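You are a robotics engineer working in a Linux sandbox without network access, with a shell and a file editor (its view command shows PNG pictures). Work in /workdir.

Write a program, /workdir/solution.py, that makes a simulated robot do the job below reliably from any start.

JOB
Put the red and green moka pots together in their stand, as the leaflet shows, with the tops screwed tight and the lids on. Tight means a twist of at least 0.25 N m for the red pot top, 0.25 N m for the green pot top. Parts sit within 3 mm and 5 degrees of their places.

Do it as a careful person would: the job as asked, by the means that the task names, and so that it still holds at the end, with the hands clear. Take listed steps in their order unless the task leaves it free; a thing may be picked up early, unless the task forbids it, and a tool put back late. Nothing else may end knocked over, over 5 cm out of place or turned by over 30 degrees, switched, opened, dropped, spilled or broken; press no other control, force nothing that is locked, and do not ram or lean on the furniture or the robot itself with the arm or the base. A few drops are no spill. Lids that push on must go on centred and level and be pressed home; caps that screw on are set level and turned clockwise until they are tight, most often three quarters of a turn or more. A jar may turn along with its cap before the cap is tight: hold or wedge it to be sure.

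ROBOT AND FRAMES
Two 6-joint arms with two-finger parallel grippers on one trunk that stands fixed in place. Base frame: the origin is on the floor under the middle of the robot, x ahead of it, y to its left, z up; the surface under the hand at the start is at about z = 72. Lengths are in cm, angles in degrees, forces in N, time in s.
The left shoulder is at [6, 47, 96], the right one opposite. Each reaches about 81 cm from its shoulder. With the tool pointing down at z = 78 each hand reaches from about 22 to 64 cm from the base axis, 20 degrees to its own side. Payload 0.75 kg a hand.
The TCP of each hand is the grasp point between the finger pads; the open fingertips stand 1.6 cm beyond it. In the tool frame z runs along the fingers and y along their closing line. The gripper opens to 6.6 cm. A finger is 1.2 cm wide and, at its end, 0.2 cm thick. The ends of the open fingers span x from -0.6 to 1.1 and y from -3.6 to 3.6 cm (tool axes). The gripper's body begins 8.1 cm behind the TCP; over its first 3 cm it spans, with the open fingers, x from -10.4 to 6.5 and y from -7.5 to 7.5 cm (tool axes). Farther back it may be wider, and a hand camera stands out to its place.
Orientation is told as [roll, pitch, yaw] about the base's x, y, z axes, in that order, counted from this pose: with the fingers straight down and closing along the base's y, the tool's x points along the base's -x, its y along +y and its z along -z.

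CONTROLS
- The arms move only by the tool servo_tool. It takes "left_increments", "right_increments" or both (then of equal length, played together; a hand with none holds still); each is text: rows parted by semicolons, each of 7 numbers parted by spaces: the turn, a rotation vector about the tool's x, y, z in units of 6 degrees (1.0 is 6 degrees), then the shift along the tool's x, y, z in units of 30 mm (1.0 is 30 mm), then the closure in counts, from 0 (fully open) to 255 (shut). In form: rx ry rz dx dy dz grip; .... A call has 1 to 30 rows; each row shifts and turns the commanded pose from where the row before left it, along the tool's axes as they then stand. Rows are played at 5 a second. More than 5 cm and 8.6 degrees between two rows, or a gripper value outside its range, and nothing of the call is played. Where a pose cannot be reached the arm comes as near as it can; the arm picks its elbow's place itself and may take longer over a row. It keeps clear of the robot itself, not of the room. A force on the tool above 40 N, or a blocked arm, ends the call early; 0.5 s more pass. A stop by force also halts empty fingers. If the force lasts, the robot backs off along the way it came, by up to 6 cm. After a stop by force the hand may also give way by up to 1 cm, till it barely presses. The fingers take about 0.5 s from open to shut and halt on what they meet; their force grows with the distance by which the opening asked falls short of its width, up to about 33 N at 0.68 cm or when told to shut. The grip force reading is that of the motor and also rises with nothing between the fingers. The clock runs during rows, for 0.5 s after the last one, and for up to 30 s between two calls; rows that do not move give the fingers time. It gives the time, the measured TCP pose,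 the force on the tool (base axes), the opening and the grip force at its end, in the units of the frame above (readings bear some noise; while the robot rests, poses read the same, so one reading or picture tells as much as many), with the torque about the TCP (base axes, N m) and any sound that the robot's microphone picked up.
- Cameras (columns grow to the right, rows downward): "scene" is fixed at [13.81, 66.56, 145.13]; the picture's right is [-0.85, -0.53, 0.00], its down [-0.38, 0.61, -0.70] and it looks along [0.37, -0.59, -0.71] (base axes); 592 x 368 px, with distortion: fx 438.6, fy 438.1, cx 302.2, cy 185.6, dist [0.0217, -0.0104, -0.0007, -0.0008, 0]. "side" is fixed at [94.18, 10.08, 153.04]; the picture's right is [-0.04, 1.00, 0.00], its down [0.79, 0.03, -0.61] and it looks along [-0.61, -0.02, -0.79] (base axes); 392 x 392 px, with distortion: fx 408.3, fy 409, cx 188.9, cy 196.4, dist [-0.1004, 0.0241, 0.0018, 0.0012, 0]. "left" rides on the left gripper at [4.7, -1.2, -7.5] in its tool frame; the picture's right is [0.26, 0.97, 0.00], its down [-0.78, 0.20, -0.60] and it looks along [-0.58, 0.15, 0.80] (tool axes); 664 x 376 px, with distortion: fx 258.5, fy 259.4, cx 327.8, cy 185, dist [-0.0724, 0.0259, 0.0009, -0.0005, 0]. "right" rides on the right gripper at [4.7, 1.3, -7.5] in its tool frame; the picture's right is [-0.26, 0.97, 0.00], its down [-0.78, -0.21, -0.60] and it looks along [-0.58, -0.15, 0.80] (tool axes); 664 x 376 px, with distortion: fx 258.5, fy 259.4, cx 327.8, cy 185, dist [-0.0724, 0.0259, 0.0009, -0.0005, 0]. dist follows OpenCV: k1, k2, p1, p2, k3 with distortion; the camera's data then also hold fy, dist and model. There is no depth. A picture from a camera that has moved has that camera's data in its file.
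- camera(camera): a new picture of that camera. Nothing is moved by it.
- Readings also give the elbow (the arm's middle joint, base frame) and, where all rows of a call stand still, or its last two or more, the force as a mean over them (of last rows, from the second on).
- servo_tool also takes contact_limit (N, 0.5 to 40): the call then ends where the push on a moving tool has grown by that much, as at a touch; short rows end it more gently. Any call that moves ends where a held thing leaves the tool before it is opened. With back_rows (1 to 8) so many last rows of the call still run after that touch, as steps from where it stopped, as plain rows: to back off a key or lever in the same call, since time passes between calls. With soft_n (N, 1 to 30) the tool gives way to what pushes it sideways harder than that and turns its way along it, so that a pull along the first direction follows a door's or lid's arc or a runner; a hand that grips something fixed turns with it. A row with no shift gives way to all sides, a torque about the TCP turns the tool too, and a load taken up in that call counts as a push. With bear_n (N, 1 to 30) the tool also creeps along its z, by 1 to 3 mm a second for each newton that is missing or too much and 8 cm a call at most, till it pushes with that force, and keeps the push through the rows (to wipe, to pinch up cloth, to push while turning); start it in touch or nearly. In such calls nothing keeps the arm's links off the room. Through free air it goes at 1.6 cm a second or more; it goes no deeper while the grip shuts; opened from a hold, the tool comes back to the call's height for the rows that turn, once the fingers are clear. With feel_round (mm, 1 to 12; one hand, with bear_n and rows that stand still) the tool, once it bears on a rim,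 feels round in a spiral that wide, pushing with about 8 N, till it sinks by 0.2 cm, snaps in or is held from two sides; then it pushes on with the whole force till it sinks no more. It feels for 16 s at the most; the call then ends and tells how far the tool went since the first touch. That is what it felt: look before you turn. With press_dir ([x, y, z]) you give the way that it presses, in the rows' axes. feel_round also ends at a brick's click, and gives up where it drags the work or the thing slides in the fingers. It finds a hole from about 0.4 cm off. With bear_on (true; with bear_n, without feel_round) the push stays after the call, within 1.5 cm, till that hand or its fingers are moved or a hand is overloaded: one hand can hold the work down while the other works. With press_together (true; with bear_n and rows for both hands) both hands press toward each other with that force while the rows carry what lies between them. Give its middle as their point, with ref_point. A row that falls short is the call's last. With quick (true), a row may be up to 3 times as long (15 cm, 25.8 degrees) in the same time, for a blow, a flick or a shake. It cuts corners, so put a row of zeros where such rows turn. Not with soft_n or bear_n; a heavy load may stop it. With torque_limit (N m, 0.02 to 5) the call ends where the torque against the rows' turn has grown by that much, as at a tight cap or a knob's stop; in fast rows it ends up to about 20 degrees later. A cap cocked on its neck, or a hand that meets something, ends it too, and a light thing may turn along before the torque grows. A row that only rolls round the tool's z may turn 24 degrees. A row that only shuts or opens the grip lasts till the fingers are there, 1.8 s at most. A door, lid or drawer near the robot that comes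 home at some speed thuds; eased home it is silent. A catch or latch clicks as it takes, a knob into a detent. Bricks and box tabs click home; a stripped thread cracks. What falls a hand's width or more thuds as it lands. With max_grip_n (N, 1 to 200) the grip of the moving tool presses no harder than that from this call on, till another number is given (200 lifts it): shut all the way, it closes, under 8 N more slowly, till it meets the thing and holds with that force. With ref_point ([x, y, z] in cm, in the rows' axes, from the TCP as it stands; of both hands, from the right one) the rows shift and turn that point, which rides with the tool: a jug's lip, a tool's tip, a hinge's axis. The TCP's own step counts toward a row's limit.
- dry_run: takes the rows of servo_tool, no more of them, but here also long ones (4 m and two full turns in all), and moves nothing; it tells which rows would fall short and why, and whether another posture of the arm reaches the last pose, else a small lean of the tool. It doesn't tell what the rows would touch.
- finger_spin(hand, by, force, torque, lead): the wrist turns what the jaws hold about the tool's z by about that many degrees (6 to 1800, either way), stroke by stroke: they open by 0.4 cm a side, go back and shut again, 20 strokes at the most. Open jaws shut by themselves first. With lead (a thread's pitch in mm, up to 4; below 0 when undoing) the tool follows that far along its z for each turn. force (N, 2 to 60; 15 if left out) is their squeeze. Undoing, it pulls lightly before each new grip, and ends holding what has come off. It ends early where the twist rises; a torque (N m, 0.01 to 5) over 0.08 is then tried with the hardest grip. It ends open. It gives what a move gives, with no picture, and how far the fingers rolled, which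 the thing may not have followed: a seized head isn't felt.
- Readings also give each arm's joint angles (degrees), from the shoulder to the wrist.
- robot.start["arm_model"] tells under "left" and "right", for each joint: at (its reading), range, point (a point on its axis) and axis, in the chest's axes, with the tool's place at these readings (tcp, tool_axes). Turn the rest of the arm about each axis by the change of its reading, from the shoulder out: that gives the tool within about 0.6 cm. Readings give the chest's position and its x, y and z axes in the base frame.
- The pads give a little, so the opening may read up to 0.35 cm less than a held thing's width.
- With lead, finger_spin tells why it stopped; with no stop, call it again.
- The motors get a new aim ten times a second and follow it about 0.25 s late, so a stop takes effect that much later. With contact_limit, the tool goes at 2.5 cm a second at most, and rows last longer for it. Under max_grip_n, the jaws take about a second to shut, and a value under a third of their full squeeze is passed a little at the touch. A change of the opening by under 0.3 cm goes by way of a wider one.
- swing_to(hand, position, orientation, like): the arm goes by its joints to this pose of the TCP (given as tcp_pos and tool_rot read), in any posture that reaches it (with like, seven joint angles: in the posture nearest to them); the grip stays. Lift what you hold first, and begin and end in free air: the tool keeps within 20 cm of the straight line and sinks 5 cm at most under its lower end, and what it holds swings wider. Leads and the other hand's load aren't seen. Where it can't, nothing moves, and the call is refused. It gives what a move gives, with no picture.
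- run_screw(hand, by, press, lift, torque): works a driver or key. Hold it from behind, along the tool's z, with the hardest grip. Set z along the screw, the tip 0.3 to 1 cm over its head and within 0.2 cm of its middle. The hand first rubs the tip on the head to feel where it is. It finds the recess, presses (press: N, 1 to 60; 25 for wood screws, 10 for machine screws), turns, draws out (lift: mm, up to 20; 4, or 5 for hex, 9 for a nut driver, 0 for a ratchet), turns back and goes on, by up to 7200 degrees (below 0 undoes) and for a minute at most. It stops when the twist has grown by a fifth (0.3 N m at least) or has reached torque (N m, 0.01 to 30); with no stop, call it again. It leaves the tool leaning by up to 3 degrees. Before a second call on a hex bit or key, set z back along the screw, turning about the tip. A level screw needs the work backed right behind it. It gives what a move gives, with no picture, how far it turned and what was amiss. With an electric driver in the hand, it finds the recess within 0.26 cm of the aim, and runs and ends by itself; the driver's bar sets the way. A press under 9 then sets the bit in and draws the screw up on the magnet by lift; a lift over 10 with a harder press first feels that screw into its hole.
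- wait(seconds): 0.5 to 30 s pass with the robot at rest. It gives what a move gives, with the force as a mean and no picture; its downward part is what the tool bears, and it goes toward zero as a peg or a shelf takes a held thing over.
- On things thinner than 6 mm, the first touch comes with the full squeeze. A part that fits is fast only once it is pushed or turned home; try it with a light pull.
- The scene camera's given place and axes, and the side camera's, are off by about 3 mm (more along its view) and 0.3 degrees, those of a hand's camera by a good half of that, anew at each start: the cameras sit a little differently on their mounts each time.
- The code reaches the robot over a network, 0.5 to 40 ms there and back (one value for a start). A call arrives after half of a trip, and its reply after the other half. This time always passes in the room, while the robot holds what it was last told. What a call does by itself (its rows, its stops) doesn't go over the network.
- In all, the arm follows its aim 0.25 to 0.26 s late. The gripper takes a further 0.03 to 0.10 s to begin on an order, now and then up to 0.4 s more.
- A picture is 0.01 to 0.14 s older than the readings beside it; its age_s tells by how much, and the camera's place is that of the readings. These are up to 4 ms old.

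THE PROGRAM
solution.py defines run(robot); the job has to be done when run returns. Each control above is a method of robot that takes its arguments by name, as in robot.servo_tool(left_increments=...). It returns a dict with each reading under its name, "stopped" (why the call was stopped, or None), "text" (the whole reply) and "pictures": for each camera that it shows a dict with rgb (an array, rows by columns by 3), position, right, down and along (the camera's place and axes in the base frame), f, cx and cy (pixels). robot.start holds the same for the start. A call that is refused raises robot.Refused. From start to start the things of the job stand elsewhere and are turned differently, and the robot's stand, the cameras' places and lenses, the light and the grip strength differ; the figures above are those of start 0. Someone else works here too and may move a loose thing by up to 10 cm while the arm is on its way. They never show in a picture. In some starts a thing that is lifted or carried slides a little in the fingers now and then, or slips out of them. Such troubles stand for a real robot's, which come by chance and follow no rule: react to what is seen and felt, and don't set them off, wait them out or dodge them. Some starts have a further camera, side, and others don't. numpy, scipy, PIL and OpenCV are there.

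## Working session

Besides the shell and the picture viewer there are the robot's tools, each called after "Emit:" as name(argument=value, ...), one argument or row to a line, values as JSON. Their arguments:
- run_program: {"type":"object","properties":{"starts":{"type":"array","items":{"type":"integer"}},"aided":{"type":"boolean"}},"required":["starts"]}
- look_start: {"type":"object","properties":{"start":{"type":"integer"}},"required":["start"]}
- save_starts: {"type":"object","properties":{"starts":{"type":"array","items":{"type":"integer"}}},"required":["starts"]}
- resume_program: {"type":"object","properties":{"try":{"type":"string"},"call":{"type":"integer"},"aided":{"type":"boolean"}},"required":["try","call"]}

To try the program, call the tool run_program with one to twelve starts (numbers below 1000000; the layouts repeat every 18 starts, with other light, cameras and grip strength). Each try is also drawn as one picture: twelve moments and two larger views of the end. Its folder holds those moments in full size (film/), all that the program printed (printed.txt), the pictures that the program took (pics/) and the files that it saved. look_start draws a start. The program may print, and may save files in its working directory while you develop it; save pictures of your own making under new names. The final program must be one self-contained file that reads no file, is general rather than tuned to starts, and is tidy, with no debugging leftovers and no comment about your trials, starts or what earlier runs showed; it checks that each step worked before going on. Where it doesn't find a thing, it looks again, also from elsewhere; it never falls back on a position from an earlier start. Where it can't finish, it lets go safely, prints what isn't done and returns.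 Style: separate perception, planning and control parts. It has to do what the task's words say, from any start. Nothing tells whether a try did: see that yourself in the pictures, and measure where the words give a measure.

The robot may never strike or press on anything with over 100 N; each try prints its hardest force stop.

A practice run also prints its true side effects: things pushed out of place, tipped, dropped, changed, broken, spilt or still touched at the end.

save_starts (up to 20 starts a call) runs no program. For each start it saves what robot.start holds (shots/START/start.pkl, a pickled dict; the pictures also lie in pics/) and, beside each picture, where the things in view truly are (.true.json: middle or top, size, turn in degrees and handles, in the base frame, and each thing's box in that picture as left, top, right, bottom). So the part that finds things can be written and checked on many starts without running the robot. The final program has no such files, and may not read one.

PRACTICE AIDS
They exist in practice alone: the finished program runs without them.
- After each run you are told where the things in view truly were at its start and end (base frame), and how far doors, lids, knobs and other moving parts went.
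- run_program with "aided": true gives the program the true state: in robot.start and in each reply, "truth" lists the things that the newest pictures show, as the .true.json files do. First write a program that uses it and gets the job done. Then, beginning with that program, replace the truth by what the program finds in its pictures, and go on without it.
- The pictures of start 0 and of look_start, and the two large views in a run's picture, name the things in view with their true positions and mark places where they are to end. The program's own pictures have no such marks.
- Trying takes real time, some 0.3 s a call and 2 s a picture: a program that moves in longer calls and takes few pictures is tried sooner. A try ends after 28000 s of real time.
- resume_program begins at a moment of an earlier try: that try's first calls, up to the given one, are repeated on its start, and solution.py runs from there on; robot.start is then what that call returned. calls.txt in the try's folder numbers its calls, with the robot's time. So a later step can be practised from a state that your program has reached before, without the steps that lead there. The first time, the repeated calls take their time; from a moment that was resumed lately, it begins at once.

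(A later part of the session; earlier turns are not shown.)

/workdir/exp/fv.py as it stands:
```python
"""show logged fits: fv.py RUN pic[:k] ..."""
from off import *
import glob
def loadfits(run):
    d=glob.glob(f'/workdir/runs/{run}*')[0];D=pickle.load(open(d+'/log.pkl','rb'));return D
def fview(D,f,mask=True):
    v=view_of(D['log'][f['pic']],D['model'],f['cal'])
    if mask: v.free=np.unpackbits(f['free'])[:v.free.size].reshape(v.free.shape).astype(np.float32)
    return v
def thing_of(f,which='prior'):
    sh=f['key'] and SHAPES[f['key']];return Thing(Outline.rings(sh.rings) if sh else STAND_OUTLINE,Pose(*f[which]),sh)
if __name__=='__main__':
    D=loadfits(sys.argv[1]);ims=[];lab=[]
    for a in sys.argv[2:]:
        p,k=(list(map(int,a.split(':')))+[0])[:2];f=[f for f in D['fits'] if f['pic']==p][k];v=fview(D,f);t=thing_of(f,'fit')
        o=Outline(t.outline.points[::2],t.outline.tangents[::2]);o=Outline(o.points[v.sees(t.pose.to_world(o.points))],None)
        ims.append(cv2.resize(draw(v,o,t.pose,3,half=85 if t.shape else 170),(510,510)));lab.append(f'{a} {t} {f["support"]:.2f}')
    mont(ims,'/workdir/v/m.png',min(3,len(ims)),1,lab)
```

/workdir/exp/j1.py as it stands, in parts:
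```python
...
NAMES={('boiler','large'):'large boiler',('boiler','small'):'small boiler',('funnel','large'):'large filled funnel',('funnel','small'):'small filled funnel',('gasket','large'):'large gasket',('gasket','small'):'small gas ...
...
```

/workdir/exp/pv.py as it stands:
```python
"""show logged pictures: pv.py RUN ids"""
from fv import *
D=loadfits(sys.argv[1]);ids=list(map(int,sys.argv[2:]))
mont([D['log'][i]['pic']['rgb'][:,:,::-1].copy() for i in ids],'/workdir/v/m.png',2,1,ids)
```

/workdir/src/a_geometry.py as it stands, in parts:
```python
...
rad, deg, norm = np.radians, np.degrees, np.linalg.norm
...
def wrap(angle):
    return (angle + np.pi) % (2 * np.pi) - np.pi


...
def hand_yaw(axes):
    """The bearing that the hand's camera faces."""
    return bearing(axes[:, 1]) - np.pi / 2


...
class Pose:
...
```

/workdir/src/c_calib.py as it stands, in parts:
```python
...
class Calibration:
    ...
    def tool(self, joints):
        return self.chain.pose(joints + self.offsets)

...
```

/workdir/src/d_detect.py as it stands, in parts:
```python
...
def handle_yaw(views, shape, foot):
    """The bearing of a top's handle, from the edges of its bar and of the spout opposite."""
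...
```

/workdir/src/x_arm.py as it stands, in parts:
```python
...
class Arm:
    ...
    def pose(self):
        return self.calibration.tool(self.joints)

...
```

Emit:
run_program(
  starts=[16,2],
  aided=true,
)

```text
start 16: the program ran to its end; ended at 265 s after 224 calls; force stops 1, the hardest at 41 N; side effects: pot large top is still touched; picture: runs/023_start16/film.png
truly, at the start (base frame, cm): pot stand middle [40.2, 22.9, 74.4], turned -90.0 degrees; large boiler middle [28.6, 36.6, 76.3], turned -90.0 degrees; large filled funnel middle [53.8, 20.0, 75.9], turned 148.0 degrees; large gasket middle [29.8, 19.0, 73.6], turned -122.0 degrees; large filter plate middle [51.1, 37.0, 74.5], turned -90.0 degrees; red pot lid middle [28.4, 48.2, 74.7], turned 149.0 degrees; small boiler middle [30.3, 10.3, 75.9], turned -32.0 degrees; small filled funnel middle [54.1, 27.0, 75.5], turned -178.0 degrees; small gasket middle [28.6, 27.4, 73.6], turned -90.0 degrees; small filter plate middle [51.3, 9.0, 74.5], turned -90.0 degrees; green pot lid middle [29.8, -1.1, 74.7], turned -18.0 degrees; red pot top middle [41.5, 45.5, 76.9], turned 125.0 degrees; green pot top middle [42.7, 5.1, 76.4], turned 106.0 degrees; walnut divider middle [32.7, -17.5, 73.0], turned -90.0 degrees; moka parts board middle [39.7, 22.9, 73.4], turned -90.0 degrees; red napkin middle [46.1, 59.2, 73.6]
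truly, at the end (base frame, cm): pot stand middle [39.8, 23.1, 74.4], turned -89.0 degrees; large boiler middle [39.6, 29.2, 77.8], turned -91.0 degrees; large filled funnel middle [53.8, 20.1, 75.9], turned 148.0 degrees; large gasket middle [29.8, 19.0, 73.6], turned -122.0 degrees; large filter plate middle [51.0, 37.0, 74.5], turned -90.0 degrees; red pot lid middle [28.4, 48.2, 74.7], turned 149.0 degrees; small boiler middle [30.2, 10.3, 75.9], turned -32.0 degrees; small filled funnel middle [54.1, 27.1, 75.5], turned -178.0 degrees; small gasket middle [28.6, 27.4, 73.6], turned -90.0 degrees; small filter plate middle [51.2, 9.0, 74.5], turned -90.0 degrees; green pot lid middle [29.8, -1.1, 74.7], turned -18.0 degrees; red pot top middle [40.9, 28.3, 83.7], turned 146.0 degrees; green pot top middle [42.7, 5.1, 76.4], turned 106.0 degrees; moka parts board middle [39.6, 23.0, 73.4], turned -90.0 degrees; red napkin middle [46.1, 59.2, 73.6]; moka leaflet middle [71.7, 17.7, 85.3], turned -100.0 degrees
61  1.02  0.29  0.9  -0.04] tau [ 1.27  7.48  8.85  0.48  3.13 -0.14] p [39.35 29.02 83.98] F [12.7, -3.4, 14.1] M [-0.36, -0.42, 0.12] w 5.76 32.7 tilt 0.8
j0 -1.4 None dq [-0.35  1.62  0.94 -0.47  0.9   0.41] tau [-1.51  7.82  8.88 -0.43  2.78 -0.01] p [39.37 29.17 83.95] F [9.2, -9.4, 16.0] M [-0.05, -0.18, 0.01] w 5.76 32.9 tilt 0.7
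j0 0.7 None dq [ 0.23  1.63  0.92 -0.3   0.87  0.3 ] tau [ 0.45  6.87  6.89  0.28  2.11 -0.04] p [39.33 29.15 83.95] F [7.4, -2.7, 14.2] M [-0.23, -0.45, 0.03] w 5.76 33.2 tilt 0.6
j3 1 None dq [0.23 1.68 0.91 0.7  0.78 0.2 ] tau [0.65 8.11 8.55 0.73 2.3  0.09] p [39.3  29.16 83.98] F [10.8, -3.6, 17.7] M [0.26, -0.15, -0.08] w 5.76 32.7 tilt 0.6
j3 -2 None dq [-0.15  1.69  0.9  -0.54  0.78 -0.13] tau [-0.24  7.86  7.52 -0.54  1.85 -0.12] p [39.28 29.12 83.98] F [6.9, -4.7, 17.7] M [-0.64, 0.25, 0.1] w 5.76 32.8 tilt 0.7
j3 1 None dq [0.03 1.69 0.89 0.11 0.75 0.07] tau [-0.04  6.19  5.58  0.11  1.46  0.03] p [39.27 29.15 83.98] F [4.5, -2.4, 13.6] M [-0.22, -0.32, -0.04] w 5.76 33.1 tilt 0.5
j4 1 None dq [0.04 1.69 0.92 0.07 1.46 0.09] tau [ 0.7   6.64  7.14  0.35  2.55 -0.08] p [39.2  29.18 83.99] F [8.5, -2.6, 12.6] M [-0.4, -0.68, 0.05] w 5.76 32.4 tilt 0.3
j4 -2 None dq [ 0.02  1.69  0.81  0.09 -0.11 -0.03] tau [0.19 8.73 6.79 0.03 0.64 0.01] p [39.26 29.14 83.95] F [4.6, -1.9, 22.5] M [-0.02, 0.52, 0.0] w 5.76 32.6 tilt 0.6
j4 1 None dq [0.04 1.71 0.8  0.01 0.86 0.  ] tau [ 0.4   7.1   5.59  0.08  1.17 -0.01] p [39.24 29.14 83.95] F [3.4, -0.6, 16.4] M [-0.45, -0.27, -0.01] w 5.76 32.5 tilt 0.6
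j1 1 None dq [ 0.05  2.68  0.83 -0.01  0.76  0.01] tau [ 0.68  8.48  4.72  0.1   0.12 -0.11] p [39.23 29.15 83.94] F [-1.2, 2.4, 21.7] M [-0.44, -0.31, 0.09] w 5.76 33.2 tilt 0.5
j2 1 None dq [ 0.06  2.67  1.83 -0.01  0.67 -0.03] tau [ 0.49 11.45  9.51  0.15  2.17 -0.11] p [39.2  29.18 83.94] F [6.6, -2.3, 26.0] M [-0.52, -0.53, 0.08] w 5.76 32.6 tilt 0.4
Traceback (most recent call last):
  File "solution.py", line 1910, in dev_run
    try: _run(R)
         ~~~~^^^
  File "solution.py", line 1805, in run
    job.work()
    ~~~~~~~~^^
  File "solution.py", line 1791, in work
    if not self.step():
           ~~~~~~~~~^^
  File "solution.py", line 1879, in step
    r=f(s,*a,**k)
  File "solution.py", line 1769, in step
    self.screw(tops[0])
    ~~~~~~~~~~^^^^^^^^^
  File "solution.py", line 1932, in screw
    A.relax();raise KeyError('dev')
              ^^^^^^^^^^^^^^^^^^^^^
KeyError: 'dev'
calls 224 pics 33 t 264.9 real 337

start 2: the program ran to its end; ended at 243 s after 191 calls; force stops 0; side effects: pot large top is still touched; picture: runs/023_start2/film.png
truly, at the start (base frame, cm): pot stand middle [43.0, -2.2, 74.4], turned 87.0 degrees; large boiler middle [32.6, 12.9, 76.3], turned -91.0 degrees; large filled funnel middle [57.3, -7.9, 75.9], turned 125.0 degrees; large gasket middle [36.6, 21.9, 73.6], turned -100.0 degrees; large filter plate middle [55.1, 13.0, 74.5], turned -91.0 degrees; red pot lid middle [41.7, 14.0, 74.7], turned -177.0 degrees; small boiler middle [31.1, -10.5, 75.9], turned -55.0 degrees; small filled funnel middle [51.7, 0.6, 75.5], turned -69.0 degrees; small gasket middle [30.4, 3.5, 73.6], turned 92.0 degrees; small filter plate middle [54.9, -15.0, 74.5], turned -91.0 degrees; green pot lid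 middle [30.4, -22.0, 74.7], turned -173.0 degrees; red pot top middle [56.2, 20.6, 76.9], turned 172.0 degrees; green pot top middle [50.5, -24.0, 76.4], turned -17.0 degrees; moka parts board middle [43.5, -0.9, 73.4], turned -91.0 degrees; yellow bar cloth middle [35.4, 35.4, 74.1]; red napkin middle [51.1, 34.2, 73.6]
truly, at the end (base frame, cm): pot stand middle [39.7, -0.7, 74.4], turned 85.0 degrees; large boiler middle [26.6, 46.7, 91.3], turned -40.0 degrees; large filled funnel middle [57.3, -7.9, 75.9], turned 125.0 degrees; large gasket middle [36.6, 21.9, 73.6], turned -100.0 degrees; large filter plate middle [55.1, 13.0, 74.5], turned -91.0 degrees; red pot lid middle [41.7, 14.0, 74.7], turned -177.0 degrees; small boiler middle [31.1, -10.5, 75.9], turned -55.0 degrees; small filled funnel middle [51.7, 0.6, 75.5], turned -69.0 degrees; small gasket middle [30.4, 3.5, 73.6], turned 92.0 degrees; small filter plate middle [54.9, -15.0, 74.5], turned -91.0 degrees; green pot lid middle [30.4, -22.0, 74.7], turned -173.0 degrees; red pot top middle [29.7, 47.0, 96.6], turned -170.0 degrees; green pot top middle [50.5, -24.0, 76.4], turned -17.0 degrees; walnut divider middle [37.7, -42.5, 73.0], turned -90.0 degrees; yellow bar cloth middle [35.4, 35.4, 74.1]; red napkin middle [51.1, 34.2, 73.6]
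Setback: the stand isn't where it was
Not finished: the stand can't be found
calls 191 pics 36 t 243.4 real 294
```

```bash
cd /workdir; head -16 runs/023_start16/printed.txt | cut -c1-260; tail -12 runs/023_start16/log.txt | cut -c1-220; echo; cat runs/023_start2/log.txt | cut -c1-230
```

```text
0 dq [ 0.48  0.62  0.58  0.72 -0.22  0.07] tau [ 0.53  2.09  0.72  0.1  -0.19  0.01] p [39.73 28.86 84.04] F [-1.1, 2.2, 5.5] M [-0.27, -0.09, -0.02] w 5.75 32.7 tilt 0.1
j1 1 None dq [ 0.53  1.6   0.59  0.6  -0.22  0.07] tau [ 0.23  4.13  1.67  0.08 -0.6   0.07] p [39.73 28.86 84.02] F [-1.9, 1.9, 11.8] M [-0.09, 0.18, -0.07] w 5.75 32.8 tilt 0.1
j1 1 None dq [ 0.56  2.55  0.59  0.62 -0.15  0.38] tau [-0.08  7.22  3.2   0.07 -0.67 -0.  ] p [39.75 28.87 83.99] F [-3.6, 1.7, 19.7] M [-0.02, -0.09, 0.0] w 5.76 32.8 tilt 0.1
j2 1 None dq [ 0.48  2.56  1.47  0.72 -0.04  0.16] tau [ 0.59 11.53  9.34  0.4   1.6  -0.01] p [39.7  28.87 83.95] F [7.1, -2.1, 27.3] M [-0.1, -0.07, 0.01] w 5.76 32.7 tilt 0.1
j2 1 None dq [ 0.45  2.83  1.97  0.79  0.44 -0.13] tau [ 0.06 13.71 13.06  0.02  3.13 -0.05] p [39.6  28.93 83.92] F [13.0, -6.9, 30.7] M [-0.34, 0.08, 0.04] w 5.76 32.9 tilt 0.3
j1 1 None dq [0. 0. 0. 0. 0. 0.] tau [-0.33  1.89  1.17 -0.2  -0.04  0.  ] p [39.56 28.94 83.97] F [-0.3, -0.8, 5.1] M [-0.07, 0.14, 0.0] w 5.76 32.7 tilt 0.2
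j1 1 None dq [0. 1. 0. 0. 0. 0.] tau [ 0.1   3.34  1.67  0.01 -0.4  -0.01] p [39.56 28.94 83.97] F [-0.7, 0.6, 9.6] M [0.06, 0.25, 0.02] w 5.76 32.8 tilt 0.2
j2 1 None dq [ 0.04  1.09  0.82 -0.08  0.2   0.09] tau [ 0.12  7.09  7.83  0.1   2.17 -0.03] p [39.53 28.96 83.96] F [10.0, -5.1, 15.2] M [-0.03, 0.15, 0.03] w 5.76 32.8 tilt 0.3
j2 1 None dq [ 0.06  1.47  1.22 -0.08  0.78 -0.01] tau [ 0.12  8.01 10.56  0.14  3.71 -0.1 ] p [39.43 29.04 83.97] F [15.6, -8.3, 15.0] M [-0.07, -0.1, 0.1] w 5.76 33.1 tilt 0.7
j0 0.7 None dq [ 0.54  1.61  1.02  0.29  0.9  -0.04] tau [ 1.27  7.48  8.85  0.48  3.13 -0.14] p [39.35 29.02 83.98] F [12.7, -3.4, 14.1] M [-0.36, -0.42, 0.12] w 5.76 32.7 tilt 0.8
j0 -1.4 None dq [-0.35  1.62  0.94 -0.47  0.9   0.41] tau [-1.51  7.82  8.88 -0.43  2.78 -0.01] p [39.37 29.17 83.95] F [9.2, -9.4, 16.0] M [-0.05, -0.18, 0.01] w 5.76 32.9 tilt 0.7
j0 0.7 None dq [ 0.23  1.63  0.92 -0.3   0.87  0.3 ] tau [ 0.45  6.87  6.89  0.28  2.11 -0.04] p [39.33 29.15 83.95] F [7.4, -2.7, 14.2] M [-0.23, -0.45, 0.03] w 5.76 33.2 tilt 0.6
j3 1 None dq [0.23 1.68 0.91 0.7  0.78 0.2 ] tau [0.65 8.11 8.55 0.73 2.3  0.09] p [39.3  29.16 83.98] F [10.8, -3.6, 17.7] M [0.26, -0.15, -0.08] w 5.76 32.7 tilt 0.6
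j3 -2 None dq [-0.15  1.69  0.9  -0.54  0.78 -0.13] tau [-0.24  7.86  7.52 -0.54  1.85 -0.12] p [39.28 29.12 83.98] F [6.9, -4.7, 17.7] M [-0.64, 0.25, 0.1] w 5.76 32.8 tilt 0.7
j3 1 None dq [0.03 1.69 0.89 0.11 0.75 0.07] tau [-0.04  6.19  5.58  0.11  1.46  0.03] p [39.27 29.15 83.98] F [4.5, -2.4, 13.6] M [-0.22, -0.32, -0.04] w 5.76 33.1 tilt 0.5
j4 1 None dq [0.04 1.69 0.92 0.07 1.46 0.09] tau [ 0.7   6.64  7.14  0.35  2.55 -0.08] p [39.2  29.18 83.99] F [8.5, -2.6, 12.6] M [-0.4, -0.68, 0.05] w 5.76 32.4 tilt 0.3
  [29 #116] put_in_place/check_stack large boiler [39.83 28.86 74.82] d [ 0.02 -0.04  0.04] tilt [-0.  0.] sup 0.88 seen 0.88  | true [40.2 28.9 74.7] off [-0.37 -0.04  0.12] t0 y-92.0
  settle True 8 [ 0.05  0.   -2.36] [ 0.12 -0.25  0.15]
  sink left 0.72 25 [-0.08  0.02] p [39.91 28.87 86.83] F [2.1, -1.1, 9.2] M [0.3, 0.16, 0.01] w 6.05 32.6
  [30 #151] put_in_place/check_stand stand [39.77 22.83 73.25] d [ 0.   -0.01 -0.02] tilt [0. 0.] sup 0.83 seen 0.32  | true [40.2 22.9 73.2] off [-0.43 -0.07  0.05] t0 y-90.0
  grip (6.6,) p [39.99 28.97 86.81] F [1.3, -1.8, -0.1] M [0.07, 0.02, -0.05] w 6.57 0.0 
  rise 7 [0.03 0.04 2.71] 
  [31 #162] put_in_place/let_go large top [39.72 28.79 80.22] d [-0.19 -0.06 -0.02] tilt [0.3 0.6] sup 0.79 seen 1.00  | true [40.2 28.9 80. ] off [-0.46 -0.11  0.22] t0 y146.0
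== step at call 162 t 199 real 238
  [32 #164] step/screw large top [39.73 28.8  80.19] d [-0.03 -0.06  0.07] tilt [0.4 0.2] sup 0.78 seen 1.00  | true [40.2 28.9 80. ] off [-0.45 -0.09  0.19] t0 y146.0
  settle True 1 [ 0.01 -0.12 -5.89] [ 0.07  0.04 -0.51]
  sink left -0.15 17 [ 0.01 -0.05] p [39.71 28.85 84.04] F [-0.3, 0.4, 3.5] M [0.1, 0.25, 0.03] w 6.57 0.0
  grip (0.0, 200) p [39.73 28.88 84.03] F [-1.3, 3.1, 4.8] M [-0.24, -0.1, 0.0] w 5.75 32.7 

== step at call 46 t 66 real 94
drag [-3.5  1.5  0. ]
  [22 #48] drag_stand/check_stand stand [43.87 -1.84 73.08] d [ 0.01 -0.01  0.03] tilt [0.1 0.3] sup 0.74 seen 0.46  | true [43.  -2.2 73.2] off [ 0.87  0.36 -0.12] t0 y87.0
  settle True 0 [-0.04 -0.08 -1.64] [ 0.08 -0.16 -0.06]
  sink left -0.15 6 [0.11 0.07] p [ 43.24 -11.68  76.25] F [-5.1, -4.5, 2.7] M [-0.03, 0.07, -0.01] w 2.88 0.0
  grip (0.0, 20) p [ 43.32 -11.63  76.22] F [-5.7, -5.6, 3.7] M [0.24, -0.04, 0.03] w 1.39 16.7 
  grip (2.93,) p [ 39.79 -10.44  76.18] F [3.5, 2.6, 9.6] M [-0.08, 0.14, 0.01] w 2.85 0.0 
  rise 4 [-0.06 -0.03  0.92] 
  [23 #66] drag_stand/check_stand stand [40.45 -0.32 73.12] d [0.14 0.1  0.06] tilt [-0.1  0. ] sup 0.56 seen 0.43  | true [39.7 -0.7 73.2] off [ 0.75  0.38 -0.08] t0 y85.0
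== step at call 66 t 116 real 135
pick large boiler left lean 18 yaw -51->-57 cost 2.3 spot None
  [24 #69] step/pick large boiler [33.43 13.18 73.13] d [ 0.04 -0.06  0.03] tilt [0.2 0.4] sup 0.93 seen 1.00  | true [32.6 12.9 73.2] off [ 0.83  0.28 -0.07] t0 y-91.0
  settle True 0 [ 0.03  0.1  -3.84] [0.33 0.1  0.46]
  sink left -0.04 13 [ 0.06 -0.03] p [33.19 13.49 78.22] F [-0.3, 0.7, 4.2] M [0.21, 0.23, -0.01] w 6.6 0.1
  grip (0.0, 20) p [33.23 13.44 78.23] F [-3.5, 4.0, 4.0] M [-0.21, -0.24, 0.01] w 5.88 16.3 
  [25 #85] check_hold/check_hold large boiler [33.46 13.24 73.16] d [0.03 0.05 0.03] tilt [0.2 0.3] sup 0.89 seen 0.85  | true [32.7 12.9 73.2] off [ 0.76  0.34 -0.04] t0 y-90.0
    grasp [1.28 0.06 4.92] [-17.6   0.2]
  rise 3 [-0.01 -0.    0.85] 
== step at call 88 t 139 real 160
  [26 #90] check_hold/check_hold large boiler [39.93 -6.1  77.5 ] d [ 0.03 -0.03 -0.01] tilt [ 0.1 -0.6] sup 0.75 seen 0.86  | true [39.  -6.4 77.5] off [ 0.93  0.3  -0.  ] t1 y-97.0
    grasp [1.25 0.07 4.95] [-17.6   0.1]
  [26 #90] check_stack/check_stand stand [40.53 -0.3  73.15] d [0.08 0.02 0.09] tilt [0.1 0.1] sup 0.75 seen 0.23  | true [39.7 -0.7 73.2] off [ 0.83  0.4  -0.05] t0 y85.0
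  settle False 10 [-0.07 -0.03 -1.88] [ 0.1  -0.04 -0.33]
  sink left 0.64 19 [-0.07  0.15] p [39.88 -6.17 79.68] F [-6.6, 10.7, 9.0] M [0.25, 0.27, -0.03] w 5.88 16.4
  [27 #121] put_in_place/check_stand stand [40.58 -0.41 73.1 ] d [ 0.05 -0.11  0.05] tilt [-0.   0.1] sup 0.76 seen 0.13  | true [39.7 -0.7 73.2] off [ 0.88  0.29 -0.1 ] t0 y85.0
  grip (6.6,) p [39.78 -6.06 79.61] F [1.7, -1.3, 0.5] M [-0.21, -0.21, 0.06] w 6.59 0.2 
  rise 8 [-0.04  0.03  3.01] 
  [28 #133] put_in_place/let_go large boiler [40.08 -6.3  74.65] d [-0.06  0.13  0.06] tilt [0.2 0. ] sup 0.84 seen 1.00  | true [39.1 -6.6 74.7] off [ 0.98  0.3  -0.05] t0 y-95.0
== step at call 133 t 176 real 207
pick large top left lean 24 yaw -18->-57 cost 4.3 spot None
  [29 #135] step/pick large top [55.31 21.26 73.07] d [-0.01  0.02  0.05] tilt [0.3 0.3] sup 0.81 seen 1.00  | true [54.6 20.8 73.2] off [ 0.69  0.43 -0.13] t0 y172.0
  settle True 2 [-0.    0.04 -3.27] [0.17 0.07 0.09]
  sink left -0.01 11 [0.06 0.08] p [55.51 21.15 79.8 ] F [0.4, -0.2, 2.3] M [0.09, 0.27, 0.04] w 6.59 0.0
  grip (0.0, 30) p [55.5  21.18 79.77] F [-1.5, 0.0, 6.4] M [-0.04, 0.03, 0.03] w 6.0 27.2 
  [30 #151] check_hold/check_hold large top [55.34 21.23 73.06] d [ 0.03 -0.03 -0.01] tilt [0.3 0.2] sup 0.65 seen 0.65  | true [54.6 20.8 73.2] off [ 0.72  0.43 -0.14] t0 y173.0
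    grasp [2.9  0.01 6.06] [-23.5   0.2]
  rise 5 [-0.03  0.01  1.14] 
== step at call 156 t 195 real 228
  [31 #158] check_hold/check_hold large top [ 33.39 -10.22  82.36] d [ 0.17 -0.09 -0.03] tilt [-0.6  0.1] sup 0.54 seen 0.66  | true [ 32.3 -10.5  82.3] off [1.09 0.31 0.06] t1 y133.0
    grasp [2.76 0.11 6.16] [-22.5   0. ]
  [31 #158] put_in_place/check_stack large boiler [40.16 -6.29 74.63] d [0.06 0.01 0.08] tilt [-0.1  0. ] sup 0.88 seen 1.00  | true [39.1 -6.6 74.7] off [ 1.06  0.31 -0.07] t0 y-95.0
  settle True 3 [ 0.02  0.04 -2.43] [0.05 0.03 0.14]
  sink left 0.70 21 [-0.07  0.13] p [40.16 -6.52 86.75] F [3.5, -3.6, 7.7] M [0.19, 0.26, 0.01] w 6.0 26.7
  [32 #184] put_in_place/check_stand stand [40.62 -0.42 73.05] d [ 0.04 -0.02  0.  ] tilt [0. 0.] sup 1.00 seen 0.05 NONE | true [39.7 -0.7 73.2] off [ 0.92  0.28 -0.15] t0 y85.0
!! SETBACK the stand isn't where it was | lost stand
```

View /workdir/runs/023_start2/film.png

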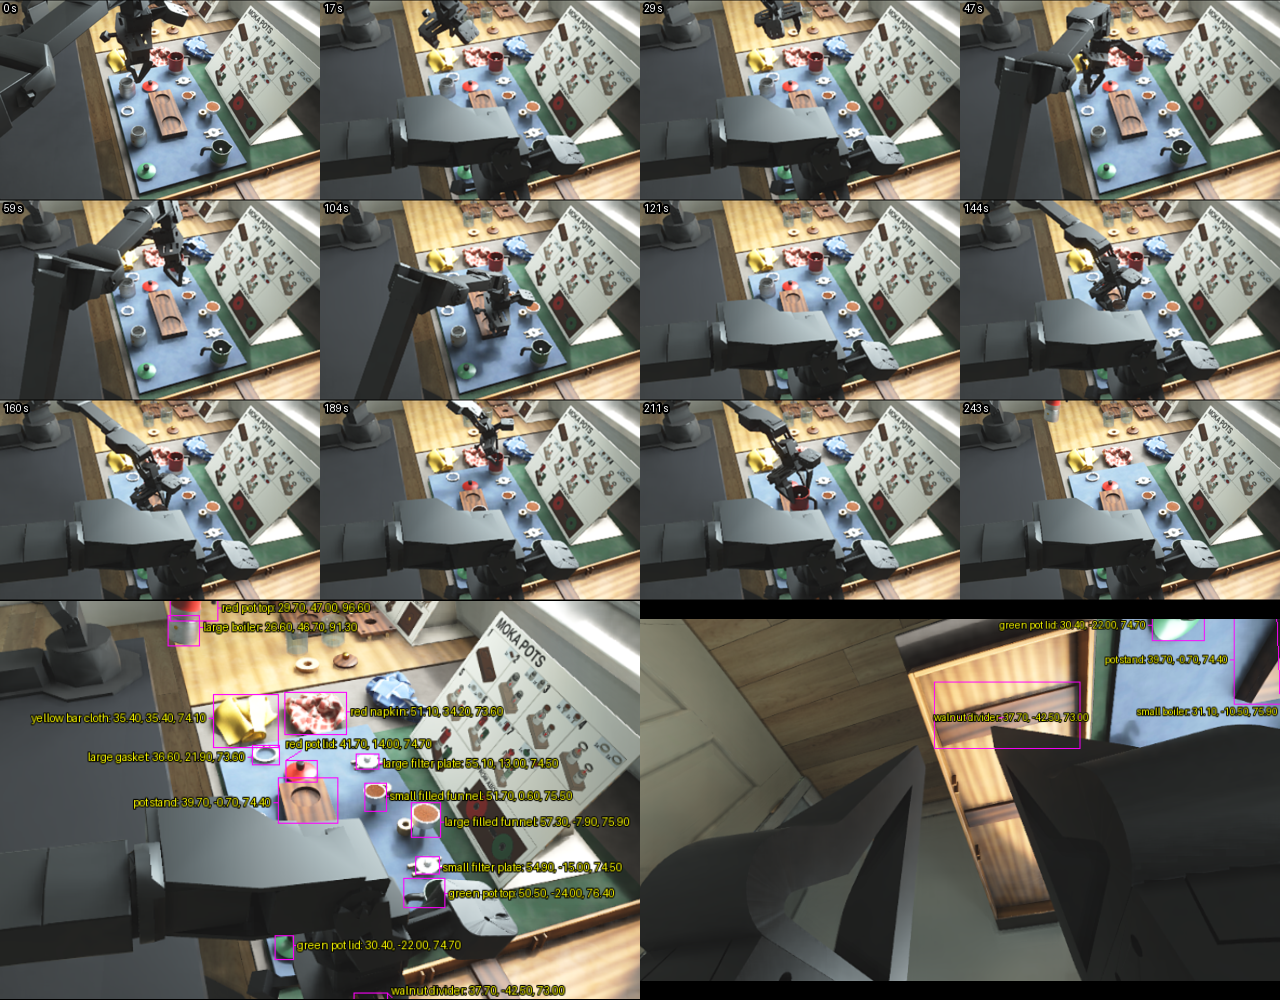

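```bash
cd /workdir
cd exp && cat > q3.py <<'E'
from fv import *
for run in ('021_start0','021_start34','020_start16','023_start16','023_start2'):
    D=loadfits(run)
    for f in D['fits']:
        if f['key'] and f['key'][0]=='top' and f['support']>.42:
            v=fview(D,f);t=thing_of(f,'fit');T=D['log'][f['pic']]['truth'][NAMES[f['key']]]
            y=handle_yaw([v],t.shape,t.pose.point)
            print(run,f['pic'],f['who'],'prior err %.0f'%deg(wrap(Pose(*f['prior']).yaw-rad(T['yaw']+180))),'meas err %.0f'%deg(wrap(y-rad(T['yaw']+180))),'handle in hand frame %.0f'%deg(wrap(rad(T['yaw']+180)-hand_yaw(v.tool.axes))))
E
python3 q3.py
```

```text
021_start0 64 pick prior err -3 meas err -2 handle in hand frame 4
021_start0 65 check_hold prior err -3 meas err -2 handle in hand frame 4
021_start0 66 check_hold prior err -3 meas err -1 handle in hand frame 4
021_start0 68 let_go prior err -4 meas err -1 handle in hand frame 4
021_start0 69 grip_top prior err -4 meas err -1 handle in hand frame -160
021_start0 70 grip_top prior err -3 meas err -1 handle in hand frame -16
021_start0 71 grip_top prior err -3 meas err -0 handle in hand frame 16
021_start0 72 grip_top prior err -16 meas err -2 handle in hand frame -4
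021_start0 73 grip_top prior err -25 meas err -2 handle in hand frame 5
021_start0 74 grip_top prior err -42 meas err 2 handle in hand frame 22
021_start0 75 grip_top prior err -56 meas err -0 handle in hand frame 36
021_start0 76 grip_top prior err -57 meas err 2 handle in hand frame -111
021_start0 77 grip_top prior err -57 meas err 2 handle in hand frame -111
021_start34 106 pick prior err -0 meas err -1 handle in hand frame -4
021_start34 107 check_hold prior err -0 meas err -2 handle in hand frame -5
021_start34 108 check_hold prior err -0 meas err 0 handle in hand frame -5
021_start34 110 let_go prior err 1 meas err -1 handle in hand frame -6
021_start34 111 grip_top prior err 1 meas err -1 handle in hand frame -169
021_start34 112 grip_top prior err 1 meas err 2 handle in hand frame -20
021_start34 113 grip_top prior err 1 meas err -1 handle in hand frame 12
021_start34 114 grip_top prior err -19 meas err -1 handle in hand frame -154
021_start34 115 grip_top prior err -33 meas err 0 handle in hand frame -167
021_start34 116 grip_top prior err -52 meas err 0 handle in hand frame -148
021_start34 117 grip_top prior err -65 meas err 1 handle in hand frame -135
021_start34 118 grip_top prior err -77 meas err -2 handle in hand frame 93
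021_start34 119 grip_top prior err -77 meas err -2 handle in hand frame 93
023_start16 27 pick prior err -1 meas err -2 handle in hand frame -4
023_start16 28 check_hold prior err -1 meas err 1 handle in hand frame -5
023_start16 29 check_hold prior err -1 meas err 2 handle in hand frame -4
023_start16 31 let_go prior err 1 meas err -1 handle in hand frame -6
023_start16 32 screw prior err 1 meas err -1 handle in hand frame -168
023_start2 29 pick prior err 3 meas err 2 handle in hand frame 10
023_start2 30 check_hold prior err 2 meas err 107 handle in hand frame 11
023_start2 31 check_hold prior err 3 meas err -123 handle in hand frame 11
```

```bash
cd /workdir/exp && python3 pv.py 023_start2 32 33 34 35; grep -n "SETBACK\|step at\|drag" ../runs/020_start16/log.txt | cut -c1-150 | head -50
```

```text
1:== step at call 46 t 67 real 81
10:== step at call 73 t 118 real 113
22:== step at call 113 t 151 real 149
31:== step at call 134 t 169 real 166
43:== step at call 169 t 199 real 197
52:== step at call 187 t 215 real 210
56:!! SETBACK the large boiler isn't where it was | lost stand
57:== step at call 195 t 233 real 227
61:!! SETBACK the large boiler isn't where it was | lost stand
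62:== step at call 203 t 254 real 246
66:!! SETBACK the large boiler isn't where it was | lost stand
67:== step at call 211 t 276 real 265
79:== step at call 250 t 311 real 300
88:== step at call 268 t 327 real 315
100:== step at call 310 t 361 real 348
109:== step at call 329 t 378 real 363
121:== step at call 365 t 408 real 408
130:== step at call 384 t 425 real 425
142:== step at call 408 t 447 real 453
151:== step at call 422 t 461 real 467
158:!! SETBACK the large plate isn't in the hand as it was | lost large plate
161:== step at call 501 t 579 real 599
164:!! SETBACK the large plate isn't where it was | lost large plate
165:== step at call 510 t 609 real 623
168:!! SETBACK the large plate isn't where it was | lost large plate
169:== step at call 563 t 710 real 723
172:!! SETBACK the large plate isn't where it was | lost large plate
173:== step at call 572 t 740 real 746
176:!! SETBACK the large plate isn't where it was | lost large plate
177:== step at call 580 t 762 real 762
180:!! SETBACK the large plate isn't where it was | lost large plate
181:== step at call 633 t 864 real 854
```

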